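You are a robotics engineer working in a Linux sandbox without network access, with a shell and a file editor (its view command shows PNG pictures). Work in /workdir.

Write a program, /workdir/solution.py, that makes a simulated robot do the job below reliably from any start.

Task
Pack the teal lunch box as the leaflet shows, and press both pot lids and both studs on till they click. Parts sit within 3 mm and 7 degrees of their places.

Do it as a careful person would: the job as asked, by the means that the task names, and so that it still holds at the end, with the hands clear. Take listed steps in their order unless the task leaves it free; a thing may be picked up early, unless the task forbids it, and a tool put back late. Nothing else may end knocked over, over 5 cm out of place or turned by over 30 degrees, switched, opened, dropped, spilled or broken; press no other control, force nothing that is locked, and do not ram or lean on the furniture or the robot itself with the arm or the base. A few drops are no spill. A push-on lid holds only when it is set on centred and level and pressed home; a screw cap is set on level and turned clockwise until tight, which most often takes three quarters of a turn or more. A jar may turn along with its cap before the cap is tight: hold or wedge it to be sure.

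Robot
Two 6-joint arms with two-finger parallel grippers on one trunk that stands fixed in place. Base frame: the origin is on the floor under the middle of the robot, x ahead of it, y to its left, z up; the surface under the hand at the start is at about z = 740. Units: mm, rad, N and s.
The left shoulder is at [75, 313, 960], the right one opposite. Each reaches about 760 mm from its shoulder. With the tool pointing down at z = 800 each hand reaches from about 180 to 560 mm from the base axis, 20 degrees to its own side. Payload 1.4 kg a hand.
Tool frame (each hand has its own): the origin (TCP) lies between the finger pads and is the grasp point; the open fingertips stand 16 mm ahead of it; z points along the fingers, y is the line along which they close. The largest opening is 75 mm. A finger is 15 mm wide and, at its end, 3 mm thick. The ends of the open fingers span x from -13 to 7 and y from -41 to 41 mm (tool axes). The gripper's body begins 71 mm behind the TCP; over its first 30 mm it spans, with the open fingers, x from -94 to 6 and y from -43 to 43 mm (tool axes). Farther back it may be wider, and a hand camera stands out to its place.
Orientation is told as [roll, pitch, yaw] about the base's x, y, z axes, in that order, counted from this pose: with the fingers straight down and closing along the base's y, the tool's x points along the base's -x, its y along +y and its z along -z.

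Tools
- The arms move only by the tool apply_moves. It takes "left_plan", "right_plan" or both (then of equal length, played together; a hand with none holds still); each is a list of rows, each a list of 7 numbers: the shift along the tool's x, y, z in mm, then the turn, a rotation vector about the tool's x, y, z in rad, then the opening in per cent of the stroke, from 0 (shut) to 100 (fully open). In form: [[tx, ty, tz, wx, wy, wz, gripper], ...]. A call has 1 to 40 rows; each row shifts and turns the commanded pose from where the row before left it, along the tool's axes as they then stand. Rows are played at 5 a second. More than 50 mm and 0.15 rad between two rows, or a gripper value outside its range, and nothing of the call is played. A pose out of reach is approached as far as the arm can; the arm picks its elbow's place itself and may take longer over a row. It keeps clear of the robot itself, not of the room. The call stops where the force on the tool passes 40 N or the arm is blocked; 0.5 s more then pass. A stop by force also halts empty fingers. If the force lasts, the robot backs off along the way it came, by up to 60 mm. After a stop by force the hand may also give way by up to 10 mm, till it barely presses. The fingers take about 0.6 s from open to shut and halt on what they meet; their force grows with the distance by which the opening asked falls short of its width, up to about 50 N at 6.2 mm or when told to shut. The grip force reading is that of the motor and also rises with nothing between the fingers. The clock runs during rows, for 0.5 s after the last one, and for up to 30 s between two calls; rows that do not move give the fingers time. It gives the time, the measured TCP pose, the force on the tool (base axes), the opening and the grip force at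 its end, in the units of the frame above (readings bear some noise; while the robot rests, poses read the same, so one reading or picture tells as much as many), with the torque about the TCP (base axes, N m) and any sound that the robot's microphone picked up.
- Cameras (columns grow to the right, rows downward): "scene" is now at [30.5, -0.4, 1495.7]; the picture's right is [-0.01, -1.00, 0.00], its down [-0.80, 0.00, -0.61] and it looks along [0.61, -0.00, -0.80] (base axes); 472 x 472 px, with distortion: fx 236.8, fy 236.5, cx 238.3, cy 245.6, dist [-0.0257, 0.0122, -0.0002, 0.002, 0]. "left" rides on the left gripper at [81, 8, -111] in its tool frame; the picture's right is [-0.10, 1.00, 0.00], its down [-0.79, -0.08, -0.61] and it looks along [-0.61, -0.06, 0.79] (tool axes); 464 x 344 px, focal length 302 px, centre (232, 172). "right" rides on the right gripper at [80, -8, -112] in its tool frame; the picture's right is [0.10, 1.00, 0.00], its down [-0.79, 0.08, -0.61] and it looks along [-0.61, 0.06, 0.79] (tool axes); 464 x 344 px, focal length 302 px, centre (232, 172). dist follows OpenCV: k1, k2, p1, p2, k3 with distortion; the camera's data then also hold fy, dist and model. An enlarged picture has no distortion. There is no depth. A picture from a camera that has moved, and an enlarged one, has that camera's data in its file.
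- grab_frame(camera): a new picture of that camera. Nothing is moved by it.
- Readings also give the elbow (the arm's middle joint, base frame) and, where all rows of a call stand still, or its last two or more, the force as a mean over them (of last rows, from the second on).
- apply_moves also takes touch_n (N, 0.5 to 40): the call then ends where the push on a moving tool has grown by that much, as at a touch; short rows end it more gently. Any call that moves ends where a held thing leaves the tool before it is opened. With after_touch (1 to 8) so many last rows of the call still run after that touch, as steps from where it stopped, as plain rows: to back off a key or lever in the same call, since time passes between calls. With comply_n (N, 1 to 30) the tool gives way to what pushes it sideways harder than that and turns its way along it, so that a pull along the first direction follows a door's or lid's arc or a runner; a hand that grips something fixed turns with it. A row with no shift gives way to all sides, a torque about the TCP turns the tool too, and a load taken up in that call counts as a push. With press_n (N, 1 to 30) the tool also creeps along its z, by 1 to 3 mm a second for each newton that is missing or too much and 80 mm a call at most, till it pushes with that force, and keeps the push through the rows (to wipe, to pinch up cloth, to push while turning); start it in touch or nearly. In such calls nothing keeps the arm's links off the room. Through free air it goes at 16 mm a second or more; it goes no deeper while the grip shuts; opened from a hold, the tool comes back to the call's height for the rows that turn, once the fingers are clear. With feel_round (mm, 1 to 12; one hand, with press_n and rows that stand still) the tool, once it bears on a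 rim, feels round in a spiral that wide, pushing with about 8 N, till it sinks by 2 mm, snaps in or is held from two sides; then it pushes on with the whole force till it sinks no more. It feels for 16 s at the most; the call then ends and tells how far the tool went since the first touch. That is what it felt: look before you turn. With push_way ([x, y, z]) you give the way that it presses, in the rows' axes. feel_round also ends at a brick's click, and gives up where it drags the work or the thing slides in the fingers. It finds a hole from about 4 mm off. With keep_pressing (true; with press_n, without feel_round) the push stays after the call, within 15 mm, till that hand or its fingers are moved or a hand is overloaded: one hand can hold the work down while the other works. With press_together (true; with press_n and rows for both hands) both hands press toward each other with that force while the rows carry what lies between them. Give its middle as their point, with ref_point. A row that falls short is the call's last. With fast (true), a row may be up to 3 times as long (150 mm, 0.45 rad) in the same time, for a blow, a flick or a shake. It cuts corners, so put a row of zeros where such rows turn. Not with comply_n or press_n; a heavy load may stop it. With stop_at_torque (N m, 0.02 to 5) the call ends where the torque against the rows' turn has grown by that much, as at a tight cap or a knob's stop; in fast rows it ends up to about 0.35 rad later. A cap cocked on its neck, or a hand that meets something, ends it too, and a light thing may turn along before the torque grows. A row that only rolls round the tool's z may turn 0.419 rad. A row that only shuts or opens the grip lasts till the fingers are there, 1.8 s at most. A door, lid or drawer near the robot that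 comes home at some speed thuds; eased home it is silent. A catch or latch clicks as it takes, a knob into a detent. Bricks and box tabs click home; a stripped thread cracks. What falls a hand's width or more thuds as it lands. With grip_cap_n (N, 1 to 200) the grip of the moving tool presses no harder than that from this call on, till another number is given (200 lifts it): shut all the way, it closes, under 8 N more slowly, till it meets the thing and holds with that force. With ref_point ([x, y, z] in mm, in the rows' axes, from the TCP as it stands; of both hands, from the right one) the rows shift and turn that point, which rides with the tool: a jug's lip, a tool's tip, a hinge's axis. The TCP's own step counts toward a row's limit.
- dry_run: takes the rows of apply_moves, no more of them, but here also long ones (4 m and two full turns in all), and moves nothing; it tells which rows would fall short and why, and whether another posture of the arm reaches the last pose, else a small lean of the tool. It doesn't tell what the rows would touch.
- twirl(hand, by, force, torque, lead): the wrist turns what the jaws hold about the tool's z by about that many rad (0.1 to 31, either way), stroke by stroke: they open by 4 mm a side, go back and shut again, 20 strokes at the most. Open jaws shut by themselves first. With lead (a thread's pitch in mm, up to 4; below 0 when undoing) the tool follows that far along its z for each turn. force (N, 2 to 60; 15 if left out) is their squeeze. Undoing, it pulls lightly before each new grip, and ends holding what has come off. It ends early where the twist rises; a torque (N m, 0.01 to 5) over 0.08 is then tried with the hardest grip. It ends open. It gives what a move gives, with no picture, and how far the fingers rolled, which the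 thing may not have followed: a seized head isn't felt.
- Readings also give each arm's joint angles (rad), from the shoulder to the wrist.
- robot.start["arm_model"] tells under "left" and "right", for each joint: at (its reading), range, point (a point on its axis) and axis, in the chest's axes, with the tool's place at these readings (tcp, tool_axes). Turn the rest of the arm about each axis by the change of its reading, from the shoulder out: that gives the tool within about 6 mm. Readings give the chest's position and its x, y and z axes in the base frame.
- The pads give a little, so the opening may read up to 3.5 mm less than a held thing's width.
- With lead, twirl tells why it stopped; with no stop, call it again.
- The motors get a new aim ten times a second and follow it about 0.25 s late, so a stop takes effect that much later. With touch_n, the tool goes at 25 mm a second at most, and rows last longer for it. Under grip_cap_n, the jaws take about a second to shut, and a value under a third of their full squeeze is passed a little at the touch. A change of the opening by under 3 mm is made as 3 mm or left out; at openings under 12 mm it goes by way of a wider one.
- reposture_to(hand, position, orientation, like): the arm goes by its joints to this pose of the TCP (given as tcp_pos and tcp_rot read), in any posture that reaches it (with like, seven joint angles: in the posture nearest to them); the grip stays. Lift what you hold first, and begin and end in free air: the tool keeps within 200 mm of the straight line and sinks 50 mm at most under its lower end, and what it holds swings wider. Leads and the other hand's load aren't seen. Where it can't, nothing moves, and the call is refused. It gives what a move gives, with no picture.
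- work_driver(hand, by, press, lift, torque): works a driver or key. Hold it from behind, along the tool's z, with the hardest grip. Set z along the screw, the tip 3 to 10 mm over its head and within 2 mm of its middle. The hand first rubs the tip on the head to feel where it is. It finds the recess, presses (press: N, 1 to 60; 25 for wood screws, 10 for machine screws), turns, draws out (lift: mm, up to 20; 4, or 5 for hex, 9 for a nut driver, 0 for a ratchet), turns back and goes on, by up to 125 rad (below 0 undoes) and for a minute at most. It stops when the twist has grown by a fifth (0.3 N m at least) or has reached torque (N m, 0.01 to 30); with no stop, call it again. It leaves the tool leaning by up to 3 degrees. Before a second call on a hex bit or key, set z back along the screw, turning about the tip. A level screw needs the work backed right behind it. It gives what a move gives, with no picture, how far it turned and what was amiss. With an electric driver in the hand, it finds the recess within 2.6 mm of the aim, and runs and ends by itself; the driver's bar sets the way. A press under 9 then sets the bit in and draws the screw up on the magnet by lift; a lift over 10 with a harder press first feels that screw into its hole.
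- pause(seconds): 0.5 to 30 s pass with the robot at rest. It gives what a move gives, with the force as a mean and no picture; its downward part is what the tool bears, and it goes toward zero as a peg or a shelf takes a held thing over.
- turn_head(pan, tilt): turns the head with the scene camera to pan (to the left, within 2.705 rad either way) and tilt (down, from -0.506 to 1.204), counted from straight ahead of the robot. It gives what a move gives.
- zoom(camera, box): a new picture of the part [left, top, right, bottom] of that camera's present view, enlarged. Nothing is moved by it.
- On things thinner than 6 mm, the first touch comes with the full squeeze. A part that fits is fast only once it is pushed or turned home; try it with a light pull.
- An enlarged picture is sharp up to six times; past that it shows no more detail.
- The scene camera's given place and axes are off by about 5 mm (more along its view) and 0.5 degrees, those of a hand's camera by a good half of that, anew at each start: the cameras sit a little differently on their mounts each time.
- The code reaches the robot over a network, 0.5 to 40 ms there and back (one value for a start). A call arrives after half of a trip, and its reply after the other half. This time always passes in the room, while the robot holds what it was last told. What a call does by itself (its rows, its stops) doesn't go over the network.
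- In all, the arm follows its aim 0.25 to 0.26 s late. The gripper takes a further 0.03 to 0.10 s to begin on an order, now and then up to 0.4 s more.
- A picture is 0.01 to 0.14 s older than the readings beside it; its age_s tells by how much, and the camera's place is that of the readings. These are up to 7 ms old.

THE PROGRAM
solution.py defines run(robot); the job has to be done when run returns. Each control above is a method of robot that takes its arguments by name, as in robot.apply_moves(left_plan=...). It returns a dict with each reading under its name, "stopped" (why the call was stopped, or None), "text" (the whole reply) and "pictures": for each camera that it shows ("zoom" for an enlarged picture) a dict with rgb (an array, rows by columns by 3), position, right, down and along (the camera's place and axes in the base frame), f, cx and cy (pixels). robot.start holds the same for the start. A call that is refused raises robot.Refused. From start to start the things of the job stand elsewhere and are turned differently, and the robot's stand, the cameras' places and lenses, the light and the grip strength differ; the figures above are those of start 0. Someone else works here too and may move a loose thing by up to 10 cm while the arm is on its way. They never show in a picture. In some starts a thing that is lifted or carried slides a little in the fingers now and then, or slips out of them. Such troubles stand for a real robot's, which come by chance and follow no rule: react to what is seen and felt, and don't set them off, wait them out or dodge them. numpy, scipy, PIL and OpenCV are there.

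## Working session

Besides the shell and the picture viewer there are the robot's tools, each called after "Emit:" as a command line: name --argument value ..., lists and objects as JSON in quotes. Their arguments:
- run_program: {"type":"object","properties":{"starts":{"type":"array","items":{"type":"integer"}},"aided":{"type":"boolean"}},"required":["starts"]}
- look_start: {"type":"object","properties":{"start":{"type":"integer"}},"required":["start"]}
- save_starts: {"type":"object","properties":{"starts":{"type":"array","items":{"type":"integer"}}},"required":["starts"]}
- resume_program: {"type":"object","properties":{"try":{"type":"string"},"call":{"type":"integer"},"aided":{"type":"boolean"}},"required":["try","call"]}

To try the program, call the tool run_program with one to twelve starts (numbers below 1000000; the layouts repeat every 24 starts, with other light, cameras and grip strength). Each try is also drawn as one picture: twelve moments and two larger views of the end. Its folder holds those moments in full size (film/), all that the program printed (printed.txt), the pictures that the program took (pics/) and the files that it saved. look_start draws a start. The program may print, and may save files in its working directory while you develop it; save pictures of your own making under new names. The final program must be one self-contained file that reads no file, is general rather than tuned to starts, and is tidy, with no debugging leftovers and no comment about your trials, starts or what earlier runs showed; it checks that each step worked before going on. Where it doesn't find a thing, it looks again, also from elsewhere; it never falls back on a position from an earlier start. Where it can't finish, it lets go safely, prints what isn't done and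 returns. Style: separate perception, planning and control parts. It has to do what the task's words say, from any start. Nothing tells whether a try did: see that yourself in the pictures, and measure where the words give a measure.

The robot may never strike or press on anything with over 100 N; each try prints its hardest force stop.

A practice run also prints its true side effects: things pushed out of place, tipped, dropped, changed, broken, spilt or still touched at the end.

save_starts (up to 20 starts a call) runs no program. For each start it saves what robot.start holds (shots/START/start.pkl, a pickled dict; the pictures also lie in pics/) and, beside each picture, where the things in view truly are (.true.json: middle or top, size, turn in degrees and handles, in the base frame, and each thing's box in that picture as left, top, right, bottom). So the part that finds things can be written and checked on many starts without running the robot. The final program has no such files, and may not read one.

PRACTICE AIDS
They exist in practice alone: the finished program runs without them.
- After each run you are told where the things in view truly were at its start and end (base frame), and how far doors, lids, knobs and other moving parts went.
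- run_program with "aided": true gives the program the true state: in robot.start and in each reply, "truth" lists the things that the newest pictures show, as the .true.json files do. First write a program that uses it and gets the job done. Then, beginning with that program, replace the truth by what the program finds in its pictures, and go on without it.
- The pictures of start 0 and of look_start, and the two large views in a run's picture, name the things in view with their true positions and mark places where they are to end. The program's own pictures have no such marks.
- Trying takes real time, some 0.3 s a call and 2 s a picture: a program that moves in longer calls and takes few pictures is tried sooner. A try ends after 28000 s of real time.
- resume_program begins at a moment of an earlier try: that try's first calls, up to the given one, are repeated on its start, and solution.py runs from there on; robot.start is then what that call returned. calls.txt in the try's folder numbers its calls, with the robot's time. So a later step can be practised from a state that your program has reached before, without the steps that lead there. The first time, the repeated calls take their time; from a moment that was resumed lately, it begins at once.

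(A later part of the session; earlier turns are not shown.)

Emit:
run_program --starts '[96,97,98,99,100,101,102,103,104,105,106,107]' --aided true

```text
start 96: the program ran to its end; ended at 8 s after 13 calls; force stops 0; side effects: none; picture: runs/036_start96/film.png
truly, at the start (base frame, mm): teal lunch box middle [513.0, 111.0, 765.0], turned -93.0 degrees; ice pack middle [618.0, 487.0, 775.0], turned -90.0 degrees; divider middle [546.0, 315.0, 775.0], turned -90.0 degrees; divider middle [581.0, 315.0, 775.0], turned -90.0 degrees; divider middle [616.0, 315.0, 775.0], turned -90.0 degrees; ham sandwich middle [531.0, 603.0, 769.0], turned 77.0 degrees; ham sandwich middle [368.0, 158.0, 763.0], turned -69.0 degrees; cheese block middle [685.0, 529.0, 762.0], turned 81.0 degrees; flapjack middle [458.0, 307.0, 771.0], turned -90.0 degrees; cucumber chunk middle [341.0, 349.0, 762.0], turned 36.0 degrees; red pot middle [542.0, 475.0, 771.0], turned -90.0 degrees; yellow pot middle [542.0, 393.0, 771.0], turned -90.0 degrees; clear lunch box lid middle [566.0, -203.0, 778.0], turned -90.0 degrees; red pot lid middle [452.0, -88.0, 756.0], turned -90.0 degrees; yellow pot lid middle [323.0, 53.0, 746.0], turned -1.0 degrees; press stud middle [373.0, -265.0, 750.0], turned -69.0 degrees
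truly, at the end (base frame, mm): teal lunch box middle [513.0, 111.0, 765.0], turned -93.0 degrees; ice pack middle [618.0, 487.0, 775.0], turned -90.0 degrees; ham sandwich middle [531.0, 603.0, 769.0], turned 77.0 degrees; ham sandwich middle [368.0, 158.0, 763.0], turned -69.0 degrees; cheese block middle [685.0, 529.0, 762.0], turned 81.0 degrees; flapjack middle [458.0, 307.0, 771.0], turned -90.0 degrees; cucumber chunk middle [341.0, 349.0, 762.0], turned 36.0 degrees; red pot middle [542.0, 475.0, 771.0], turned -90.0 degrees; yellow pot middle [542.0, 393.0, 771.0], turned -90.0 degrees; clear lunch box lid middle [566.0, -203.0, 778.0], turned -90.0 degrees; press stud middle [373.0, -265.0, 750.0], turned -69.0 degrees; press stud middle [318.0, -347.0, 750.0], turned 124.0 degrees; food board middle [530.0, 427.0, 751.0], turned -90.0 degrees

start 97: the program ran to its end; ended at 10 s after 14 calls; force stops 0; side effects: none; picture: runs/036_start97/film.png
truly, at the start (base frame, mm): teal lunch box middle [515.0, 12.0, 765.0], turned -90.0 degrees; ice pack middle [573.0, 510.0, 765.0], turned 177.0 degrees; divider middle [552.0, 207.0, 775.0], turned -91.0 degrees; divider middle [587.0, 206.0, 775.0], turned -91.0 degrees; divider middle [622.0, 206.0, 775.0], turned -91.0 degrees; ham sandwich middle [281.0, 267.0, 763.0], turned 76.0 degrees; ham sandwich middle [301.0, 401.0, 763.0], turned 162.0 degrees; cheese block middle [484.0, 377.0, 772.0], turned 55.0 degrees; flapjack middle [463.0, 200.0, 771.0], turned -91.0 degrees; cucumber chunk middle [359.0, 166.0, 762.0], turned -130.0 degrees; red pot middle [568.0, 366.0, 771.0], turned -128.0 degrees; yellow pot middle [549.0, 285.0, 771.0], turned -91.0 degrees; clear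 lunch box lid middle [566.0, -303.0, 778.0], turned -90.0 degrees; red pot lid middle [452.0, -188.0, 756.0], turned -90.0 degrees; yellow pot lid middle [311.0, 50.0, 746.0], turned 41.0 degrees; press stud middle [308.0, -371.0, 750.0], turned -134.0 degrees
truly, at the end (base frame, mm): teal lunch box middle [515.0, 12.0, 765.0], turned -90.0 degrees; ice pack middle [573.0, 510.0, 765.0], turned 177.0 degrees; divider middle [552.0, 207.0, 775.0], turned -91.0 degrees; ham sandwich middle [281.0, 267.0, 763.0], turned 76.0 degrees; ham sandwich middle [301.0, 401.0, 763.0], turned 162.0 degrees; cheese block middle [484.0, 377.0, 772.0], turned 55.0 degrees; flapjack middle [463.0, 200.0, 771.0], turned -91.0 degrees; cucumber chunk middle [359.0, 166.0, 762.0], turned -130.0 degrees; red pot middle [568.0, 366.0, 771.0], turned -128.0 degrees; clear lunch box lid middle [566.0, -303.0, 778.0], turned -90.0 degrees; press stud middle [308.0, -371.0, 750.0], turned -134.0 degrees; press stud middle [301.0, -309.0, 750.0], turned -95.0 degrees

start 98: the program ran to its end; ended at 10 s after 14 calls; force stops 0; side effects: none; picture: runs/036_start98/film.png
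truly, at the start (base frame, mm): teal lunch box middle [465.0, 162.0, 765.0], turned -90.0 degrees; ice pack middle [634.0, 553.0, 765.0], turned 97.0 degrees; divider middle [494.0, 365.0, 775.0], turned -90.0 degrees; divider middle [530.0, 365.0, 775.0], turned -90.0 degrees; divider middle [564.0, 365.0, 775.0], turned -90.0 degrees; ham sandwich middle [523.0, 569.0, 773.0], turned 77.0 degrees; ham sandwich middle [299.0, 425.0, 763.0], turned 162.0 degrees; cheese block middle [264.0, 204.0, 762.0], turned 145.0 degrees; flapjack middle [408.0, 357.0, 771.0], turned -90.0 degrees; cucumber chunk middle [530.0, 661.0, 762.0], turned 106.0 degrees; red pot middle [638.0, 381.0, 761.0], turned -116.0 degrees; yellow pot middle [492.0, 443.0, 771.0], turned -90.0 degrees; clear lunch box lid middle [520.0, -155.0, 778.0], turned -93.0 degrees; red pot lid middle [413.0, -34.0, 756.0], turned -93.0 degrees; yellow pot lid middle [362.0, -122.0, 754.0], turned -78.0 degrees; press stud middle [666.0, 17.0, 750.0], turned 71.0 degrees
truly, at the end (base frame, mm): teal lunch box middle [465.0, 162.0, 765.0], turned -90.0 degrees; ice pack middle [634.0, 553.0, 765.0], turned 97.0 degrees; divider middle [530.0, 365.0, 775.0], turned -90.0 degrees; divider middle [564.0, 365.0, 775.0], turned -90.0 degrees; ham sandwich middle [523.0, 569.0, 773.0], turned 77.0 degrees; ham sandwich middle [299.0, 425.0, 763.0], turned 162.0 degrees; cucumber chunk middle [530.0, 661.0, 762.0], turned 106.0 degrees; red pot middle [638.0, 381.0, 761.0], turned -116.0 degrees; yellow pot middle [492.0, 443.0, 771.0], turned -90.0 degrees; press stud middle [666.0, 17.0, 750.0], turned 71.0 degrees; food board middle [480.0, 477.0, 751.0], turned -90.0 degrees

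start 99: the program ran to its end; ended at 9 s after 14 calls; force stops 0; side effects: none; picture: runs/036_start99/film.png
truly, at the start (base frame, mm): teal lunch box middle [455.0, -44.0, 765.0], turned -91.0 degrees; ice pack middle [568.0, 337.0, 775.0], turned -90.0 degrees; divider middle [496.0, 165.0, 775.0], turned -90.0 degrees; divider middle [531.0, 165.0, 775.0], turned -90.0 degrees; divider middle [566.0, 165.0, 775.0], turned -90.0 degrees; ham sandwich middle [635.0, 247.0, 763.0], turned -102.0 degrees; ham sandwich middle [336.0, 176.0, 768.0], turned 75.0 degrees; cheese block middle [328.0, 258.0, 762.0], turned -109.0 degrees; flapjack middle [408.0, 157.0, 771.0], turned -90.0 degrees; cucumber chunk middle [631.0, 421.0, 762.0], turned -75.0 degrees; red pot middle [464.0, 459.0, 765.0], turned 125.0 degrees; yellow pot middle [492.0, 243.0, 771.0], turned -90.0 degrees; clear lunch box lid middle [519.0, -355.0, 778.0], turned -89.0 degrees; red pot lid middle [403.0, -242.0, 756.0], turned -89.0 degrees; yellow pot lid middle [369.0, -346.0, 756.0], turned -69.0 degrees; press stud middle [307.0, -183.0, 750.0], turned -132.0 degrees
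truly, at the end (base frame, mm): ice pack middle [568.0, 337.0, 775.0], turned -90.0 degrees; divider middle [496.0, 165.0, 775.0], turned -90.0 degrees; divider middle [531.0, 165.0, 775.0], turned -90.0 degrees; ham sandwich middle [336.0, 176.0, 768.0], turned 75.0 degrees; cheese block middle [328.0, 258.0, 762.0], turned -109.0 degrees; flapjack middle [408.0, 157.0, 771.0], turned -90.0 degrees; cucumber chunk middle [631.0, 421.0, 762.0], turned -75.0 degrees; red pot middle [464.0, 459.0, 765.0], turned 125.0 degrees; yellow pot middle [492.0, 243.0, 771.0], turned -90.0 degrees; clear lunch box lid middle [519.0, -355.0, 778.0], turned -89.0 degrees; yellow pot lid middle [369.0, -346.0, 756.0], turned -69.0 degrees; press stud middle [393.0, -482.0, 760.0], turned 62.0 degrees; lid board middle [483.0, -355.0, 745.0], turned -89.0 degrees

start 100: the program ran to its end; ended at 8 s after 13 calls; force stops 0; side effects: none; picture: runs/036_start100/film.png
truly, at the start (base frame, mm): teal lunch box middle [491.0, 107.0, 765.0], turned -93.0 degrees; ice pack middle [686.0, 348.0, 765.0], turned 76.0 degrees; divider middle [546.0, 315.0, 775.0], turned -90.0 degrees; divider middle [581.0, 315.0, 775.0], turned -90.0 degrees; divider middle [616.0, 315.0, 775.0], turned -90.0 degrees; ham sandwich middle [311.0, 523.0, 763.0], turned 22.0 degrees; ham sandwich middle [335.0, 243.0, 763.0], turned 105.0 degrees; cheese block middle [542.0, 615.0, 756.0], turned -169.0 degrees; flapjack middle [458.0, 307.0, 771.0], turned -90.0 degrees; cucumber chunk middle [339.0, 321.0, 762.0], turned 131.0 degrees; red pot middle [542.0, 475.0, 771.0], turned -90.0 degrees; yellow pot middle [542.0, 393.0, 771.0], turned -90.0 degrees; clear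 lunch box lid middle [566.0, -203.0, 778.0], turned -90.0 degrees; red pot lid middle [452.0, -88.0, 756.0], turned -90.0 degrees; yellow pot lid middle [384.0, -251.0, 746.0], turned -4.0 degrees; press stud middle [454.0, -300.0, 760.0], turned -112.0 degrees
truly, at the end (base frame, mm): teal lunch box middle [491.0, 107.0, 765.0], turned -93.0 degrees; ice pack middle [686.0, 348.0, 765.0], turned 76.0 degrees; divider middle [546.0, 315.0, 775.0], turned -90.0 degrees; divider middle [581.0, 315.0, 775.0], turned -90.0 degrees; divider middle [616.0, 315.0, 775.0], turned -90.0 degrees; ham sandwich middle [311.0, 523.0, 763.0], turned 22.0 degrees; ham sandwich middle [335.0, 243.0, 763.0], turned 105.0 degrees; cheese block middle [542.0, 615.0, 756.0], turned -169.0 degrees; cucumber chunk middle [339.0, 321.0, 762.0], turned 131.0 degrees; red pot middle [542.0, 475.0, 771.0], turned -90.0 degrees; yellow pot middle [542.0, 393.0, 771.0], turned -90.0 degrees; clear lunch box lid middle [566.0, -203.0, 778.0], turned -90.0 degrees; press stud middle [401.0, -337.0, 750.0], turned -86.0 degrees; food board middle [530.0, 427.0, 751.0], turned -90.0 degrees

start 101: the program ran to its end; ended at 10 s after 14 calls; force stops 0; side effects: none; picture: runs/036_start101/film.png
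truly, at the start (base frame, mm): teal lunch box middle [504.0, 16.0, 765.0], turned -93.0 degrees; ice pack middle [686.0, 464.0, 749.0], turned 120.0 degrees; divider middle [546.0, 215.0, 775.0], turned -90.0 degrees; divider middle [581.0, 215.0, 775.0], turned -90.0 degrees; divider middle [616.0, 215.0, 775.0], turned -90.0 degrees; ham sandwich middle [428.0, 459.0, 773.0], turned -73.0 degrees; ham sandwich middle [383.0, 338.0, 768.0], turned 99.0 degrees; cheese block middle [343.0, 226.0, 762.0], turned -141.0 degrees; flapjack middle [458.0, 207.0, 771.0], turned -90.0 degrees; cucumber chunk middle [665.0, 282.0, 766.0], turned -115.0 degrees; red pot middle [542.0, 375.0, 771.0], turned -90.0 degrees; yellow pot middle [542.0, 293.0, 771.0], turned -90.0 degrees; clear lunch box lid middle [566.0, -303.0, 778.0], turned -90.0 degrees; red pot lid middle [452.0, -188.0, 756.0], turned -90.0 degrees; yellow pot lid middle [362.0, -55.0, 746.0], turned 87.0 degrees; press stud middle [358.0, -330.0, 750.0], turned -25.0 degrees
truly, at the end (base frame, mm): teal lunch box middle [504.0, 16.0, 765.0], turned -93.0 degrees; ice pack middle [686.0, 464.0, 749.0], turned 120.0 degrees; ham sandwich middle [428.0, 459.0, 773.0], turned -73.0 degrees; ham sandwich middle [383.0, 338.0, 768.0], turned 99.0 degrees; cheese block middle [343.0, 226.0, 762.0], turned -141.0 degrees; flapjack middle [458.0, 207.0, 771.0], turned -90.0 degrees; red pot middle [542.0, 375.0, 771.0], turned -90.0 degrees; clear lunch box lid middle [566.0, -303.0, 778.0], turned -90.0 degrees; press stud middle [358.0, -330.0, 750.0], turned -25.0 degrees; press stud middle [365.0, -469.0, 750.0], turned 148.0 degrees

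start 102: the program ran to its end; ended at 10 s after 14 calls; force stops 0; side effects: none; picture: runs/036_start102/film.png
truly, at the start (base frame, mm): teal lunch box middle [470.0, 63.0, 765.0], turned -86.0 degrees; ice pack middle [635.0, 453.0, 765.0], turned -84.0 degrees; divider middle [496.0, 265.0, 775.0], turned -90.0 degrees; divider middle [531.0, 265.0, 775.0], turned -90.0 degrees; divider middle [566.0, 265.0, 775.0], turned -90.0 degrees; ham sandwich middle [251.0, 435.0, 763.0], turned 55.0 degrees; ham sandwich middle [301.0, 253.0, 763.0], turned 98.0 degrees; cheese block middle [224.0, 308.0, 762.0], turned -31.0 degrees; flapjack middle [408.0, 257.0, 771.0], turned -90.0 degrees; cucumber chunk middle [422.0, 409.0, 772.0], turned -47.0 degrees; red pot middle [422.0, 521.0, 771.0], turned 167.0 degrees; yellow pot middle [492.0, 343.0, 771.0], turned -90.0 degrees; clear lunch box lid middle [516.0, -253.0, 778.0], turned -90.0 degrees; red pot lid middle [402.0, -138.0, 756.0], turned -90.0 degrees; yellow pot lid middle [212.0, -276.0, 746.0], turned -82.0 degrees; press stud middle [397.0, -226.0, 760.0], turned 145.0 degrees
truly, at the end (base frame, mm): teal lunch box middle [470.0, 63.0, 765.0], turned -86.0 degrees; ice pack middle [635.0, 453.0, 765.0], turned -84.0 degrees; ham sandwich middle [251.0, 435.0, 763.0], turned 55.0 degrees; ham sandwich middle [301.0, 253.0, 763.0], turned 98.0 degrees; cheese block middle [224.0, 308.0, 762.0], turned -31.0 degrees; flapjack middle [408.0, 257.0, 771.0], turned -90.0 degrees; cucumber chunk middle [422.0, 409.0, 772.0], turned -47.0 degrees; red pot middle [422.0, 521.0, 771.0], turned 167.0 degrees; clear lunch box lid middle [516.0, -253.0, 778.0], turned -90.0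 degrees; press stud middle [426.0, -432.0, 750.0], turned 107.0 degrees; food board middle [480.0, 377.0, 751.0], turned -90.0 degrees

start 103: the program ran to its end; ended at 8 s after 13 calls; force stops 0; side effects: none; picture: runs/036_start103/film.png
truly, at the start (base frame, mm): teal lunch box middle [515.0, 112.0, 765.0], turned -90.0 degrees; ice pack middle [684.0, 435.0, 765.0], turned 74.0 degrees; divider middle [546.0, 315.0, 775.0], turned -90.0 degrees; divider middle [581.0, 315.0, 775.0], turned -90.0 degrees; divider middle [616.0, 315.0, 775.0], turned -90.0 degrees; ham sandwich middle [458.0, 545.0, 773.0], turned -90.0 degrees; ham sandwich middle [310.0, 148.0, 763.0], turned -104.0 degrees; cheese block middle [710.0, 291.0, 762.0], turned -82.0 degrees; flapjack middle [458.0, 307.0, 771.0], turned -90.0 degrees; cucumber chunk middle [438.0, 373.0, 772.0], turned 71.0 degrees; red pot middle [355.0, 510.0, 761.0], turned -107.0 degrees; yellow pot middle [542.0, 393.0, 771.0], turned -90.0 degrees; clear lunch box lid middle [566.0, -203.0, 778.0], turned -90.0 degrees; red pot lid middle [452.0, -88.0, 756.0], turned -90.0 degrees; yellow pot lid middle [245.0, -234.0, 746.0], turned -173.0 degrees; press stud middle [653.0, -15.0, 750.0], turned 130.0 degrees
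truly, at the end (base frame, mm): teal lunch box middle [515.0, 112.0, 765.0], turned -90.0 degrees; ice pack middle [684.0, 435.0, 765.0], turned 74.0 degrees; divider middle [581.0, 315.0, 775.0], turned -90.0 degrees; divider middle [616.0, 315.0, 775.0], turned -90.0 degrees; ham sandwich middle [458.0, 545.0, 773.0], turned -90.0 degrees; ham sandwich middle [310.0, 148.0, 763.0], turned -104.0 degrees; cheese block middle [710.0, 291.0, 762.0], turned -82.0 degrees; cucumber chunk middle [438.0, 373.0, 772.0], turned 71.0 degrees; red pot middle [355.0, 510.0, 761.0], turned -107.0 degrees; yellow pot middle [542.0, 393.0, 771.0], turned -90.0 degrees; clear lunch box lid middle [566.0, -203.0, 778.0], turned -90.0 degrees; yellow pot lid middle [245.0, -234.0, 746.0], turned -173.0 degrees; press stud middle [653.0, -15.0, 750.0], turned 130.0 degrees; press stud middle [377.0, -277.0, 750.0], turned -177.0 degrees; food board middle [530.0, 427.0, 751.0], turned -90.0 degrees

start 104: the program ran to its end; ended at 10 s after 14 calls; force stops 0; side effects: none; picture: runs/036_start104/film.png
truly, at the start (base frame, mm): teal lunch box middle [462.0, 63.0, 765.0], turned -88.0 degrees; ice pack middle [505.0, 509.0, 775.0], turned -98.0 degrees; divider middle [496.0, 265.0, 775.0], turned -90.0 degrees; divider middle [531.0, 265.0, 775.0], turned -90.0 degrees; divider middle [566.0, 265.0, 775.0], turned -90.0 degrees; ham sandwich middle [186.0, 314.0, 763.0], turned -107.0 degrees; ham sandwich middle [391.0, 433.0, 773.0], turned 174.0 degrees; cheese block middle [323.0, 180.0, 762.0], turned 92.0 degrees; flapjack middle [408.0, 257.0, 771.0], turned -90.0 degrees; cucumber chunk middle [660.0, 329.0, 762.0], turned -10.0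 degrees; red pot middle [346.0, 561.0, 761.0], turned -76.0 degrees; yellow pot middle [492.0, 343.0, 771.0], turned -90.0 degrees; clear lunch box lid middle [516.0, -253.0, 778.0], turned -90.0 degrees; red pot lid middle [402.0, -138.0, 756.0], turned -90.0 degrees; yellow pot lid middle [402.0, -218.0, 756.0], turned -90.0 degrees; press stud middle [332.0, -335.0, 750.0], turned -158.0 degrees
truly, at the end (base frame, mm): teal lunch box middle [462.0, 63.0, 765.0], turned -88.0 degrees; ice pack middle [505.0, 509.0, 775.0], turned -98.0 degrees; ham sandwich middle [186.0, 314.0, 763.0], turned -107.0 degrees; ham sandwich middle [391.0, 433.0, 773.0], turned 174.0 degrees; flapjack middle [408.0, 257.0, 771.0], turned -90.0 degrees; cucumber chunk middle [660.0, 329.0, 762.0], turned -10.0 degrees; red pot middle [346.0, 561.0, 761.0], turned -76.0 degrees; clear lunch box lid middle [516.0, -253.0, 778.0], turned -90.0 degrees; yellow pot lid middle [402.0, -218.0, 756.0], turned -90.0 degrees; press stud middle [332.0, -335.0, 750.0], turned -158.0 degrees; food board middle [480.0, 377.0, 751.0], turned -90.0 degrees

start 105: the program ran to its end; ended at 9 s after 14 calls; force stops 0; side effects: none; picture: runs/036_start105/film.png
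truly, at the start (base frame, mm): teal lunch box middle [515.0, -38.0, 765.0], turned -90.0 degrees; ice pack middle [430.0, 468.0, 747.0], turned 165.0 degrees; divider middle [564.0, 162.0, 775.0], turned -87.0 degrees; divider middle [599.0, 164.0, 775.0], turned -87.0 degrees; divider middle [634.0, 165.0, 775.0], turned -87.0 degrees; ham sandwich middle [398.0, 237.0, 768.0], turned 102.0 degrees; ham sandwich middle [552.0, 415.0, 773.0], turned 98.0 degrees; cheese block middle [445.0, 361.0, 772.0], turned 88.0 degrees; flapjack middle [476.0, 150.0, 771.0], turned -87.0 degrees; cucumber chunk middle [354.0, 358.0, 762.0], turned -22.0 degrees; red pot middle [529.0, 335.0, 771.0], turned -75.0 degrees; yellow pot middle [556.0, 240.0, 771.0], turned -87.0 degrees; clear lunch box lid middle [566.0, -353.0, 778.0], turned -90.0 degrees; red pot lid middle [452.0, -238.0, 756.0], turned -90.0 degrees; yellow pot lid middle [281.0, -341.0, 746.0], turned 123.0 degrees; press stud middle [312.0, -124.0, 750.0], turned -134.0 degrees
truly, at the end (base frame, mm): teal lunch box middle [515.0, -38.0, 765.0], turned -90.0 degrees; ice pack middle [430.0, 468.0, 747.0], turned 165.0 degrees; ham sandwich middle [398.0, 237.0, 768.0], turned 102.0 degrees; ham sandwich middle [552.0, 415.0, 773.0], turned 98.0 degrees; cheese block middle [445.0, 361.0, 772.0], turned 88.0 degrees; flapjack middle [476.0, 150.0, 771.0], turned -87.0 degrees; cucumber chunk middle [354.0, 358.0, 762.0], turned -22.0 degrees; red pot middle [529.0, 335.0, 771.0], turned -75.0 degrees; clear lunch box lid middle [566.0, -353.0, 778.0], turned -90.0 degrees; yellow pot lid middle [281.0, -341.0, 746.0], turned 123.0 degrees; press stud middle [507.0, -542.0, 750.0], turned 12.0 degrees

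start 106: the program ran to its end; ended at 10 s after 14 calls; force stops 0; side effects: none; picture: runs/036_start106/film.png
truly, at the start (base frame, mm): teal lunch box middle [515.0, 12.0, 765.0], turned -90.0 degrees; ice pack middle [470.0, 464.0, 775.0], turned 96.0 degrees; divider middle [556.0, 214.0, 775.0], turned -91.0 degrees; divider middle [591.0, 214.0, 775.0], turned -91.0 degrees; divider middle [626.0, 213.0, 775.0], turned -91.0 degrees; ham sandwich middle [398.0, 372.0, 768.0], turned -28.0 degrees; ham sandwich middle [316.0, 131.0, 763.0], turned 165.0 degrees; cheese block middle [346.0, 270.0, 762.0], turned -99.0 degrees; flapjack middle [468.0, 209.0, 771.0], turned -91.0 degrees; cucumber chunk middle [528.0, 436.0, 772.0], turned -102.0 degrees; red pot middle [396.0, 496.0, 761.0], turned 122.0 degrees; yellow pot middle [554.0, 293.0, 771.0], turned -91.0 degrees; clear lunch box lid middle [566.0, -303.0, 778.0], turned -90.0 degrees; red pot lid middle [452.0, -188.0, 756.0], turned -90.0 degrees; yellow pot lid middle [425.0, -347.0, 756.0], turned -35.0 degrees; press stud middle [358.0, -124.0, 750.0], turned -70.0 degrees
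truly, at the end (base frame, mm): teal lunch box middle [515.0, 12.0, 765.0], turned -90.0 degrees; ice pack middle [470.0, 464.0, 775.0], turned 96.0 degrees; divider middle [556.0, 214.0, 775.0], turned -91.0 degrees; divider middle [591.0, 214.0, 775.0], turned -91.0 degrees; divider middle [626.0, 213.0, 775.0], turned -91.0 degrees; ham sandwich middle [398.0, 372.0, 768.0], turned -28.0 degrees; ham sandwich middle [316.0, 131.0, 763.0], turned 165.0 degrees; cheese block middle [346.0, 270.0, 762.0], turned -99.0 degrees; flapjack middle [468.0, 209.0, 771.0], turned -91.0 degrees; cucumber chunk middle [528.0, 436.0, 772.0], turned -102.0 degrees; red pot middle [396.0, 496.0, 761.0], turned 122.0 degrees; yellow pot middle [554.0, 293.0, 771.0], turned -91.0 degrees; clear lunch box lid middle [566.0, -303.0, 778.0], turned -90.0 degrees; yellow pot lid middle [425.0, -347.0, 756.0], turned -35.0 degrees; press stud middle [458.0, -265.0, 760.0], turned -174.0 degrees

start 107: the program ran to its end; ended at 10 s after 14 calls; force stops 0; side effects: none; picture: runs/036_start107/film.png
truly, at the start (base frame, mm): teal lunch box middle [489.0, 10.0, 765.0], turned -88.0 degrees; ice pack middle [618.0, 387.0, 775.0], turned -90.0 degrees; divider middle [546.0, 215.0, 775.0], turned -90.0 degrees; divider middle [581.0, 215.0, 775.0], turned -90.0 degrees; divider middle [616.0, 215.0, 775.0], turned -90.0 degrees; ham sandwich middle [322.0, 414.0, 763.0], turned 91.0 degrees; ham sandwich middle [389.0, 406.0, 769.0], turned 103.0 degrees; cheese block middle [271.0, 210.0, 762.0], turned -129.0 degrees; flapjack middle [458.0, 207.0, 771.0], turned -90.0 degrees; cucumber chunk middle [519.0, 470.0, 772.0], turned -99.0 degrees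; red pot middle [549.0, 392.0, 771.0], turned -69.0 degrees; yellow pot middle [542.0, 293.0, 771.0], turned -90.0 degrees; clear lunch box lid middle [566.0, -303.0, 778.0], turned -90.0 degrees; red pot lid middle [452.0, -188.0, 756.0], turned -90.0 degrees; yellow pot lid middle [267.0, -347.0, 746.0], turned 65.0 degrees; press stud middle [364.0, -435.0, 750.0], turned 2.0 degrees
truly, at the end (base frame, mm): teal lunch box middle [489.0, 10.0, 765.0], turned -88.0 degrees; ice pack middle [618.0, 387.0, 775.0], turned -90.0 degrees; ham sandwich middle [322.0, 414.0, 763.0], turned 91.0 degrees; ham sandwich middle [389.0, 406.0, 769.0], turned 103.0 degrees; cheese block middle [271.0, 210.0, 762.0], turned -129.0 degrees; flapjack middle [458.0, 207.0, 771.0], turned -90.0 degrees; cucumber chunk middle [519.0, 470.0, 772.0], turned -99.0 degrees; red pot middle [549.0, 392.0, 771.0], turned -69.0 degrees; clear lunch box lid middle [566.0, -303.0, 778.0], turned -90.0 degrees; yellow pot lid middle [267.0, -347.0, 746.0], turned 65.0 degrees; press stud middle [364.0, -435.0, 750.0], turned 2.0 degrees
```

```bash
cd /workdir; ls; wc -c src/*
```

```text
build.py
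dev
mont.py
pics
runs
shots
solution.py
src
start0
tmp
truth.py
   411 src/_head.py
  4923 src/a_geom.py
  3681 src/b_kin.py
 13593 src/c_parts.py
 20658 src/d_vision.py
 26641 src/e_world.py
  9856 src/f_eyes.py
 26270 src/g_plan.py
  6839 src/h_arm.py
 19273 src/i_job.py
132145 total
```

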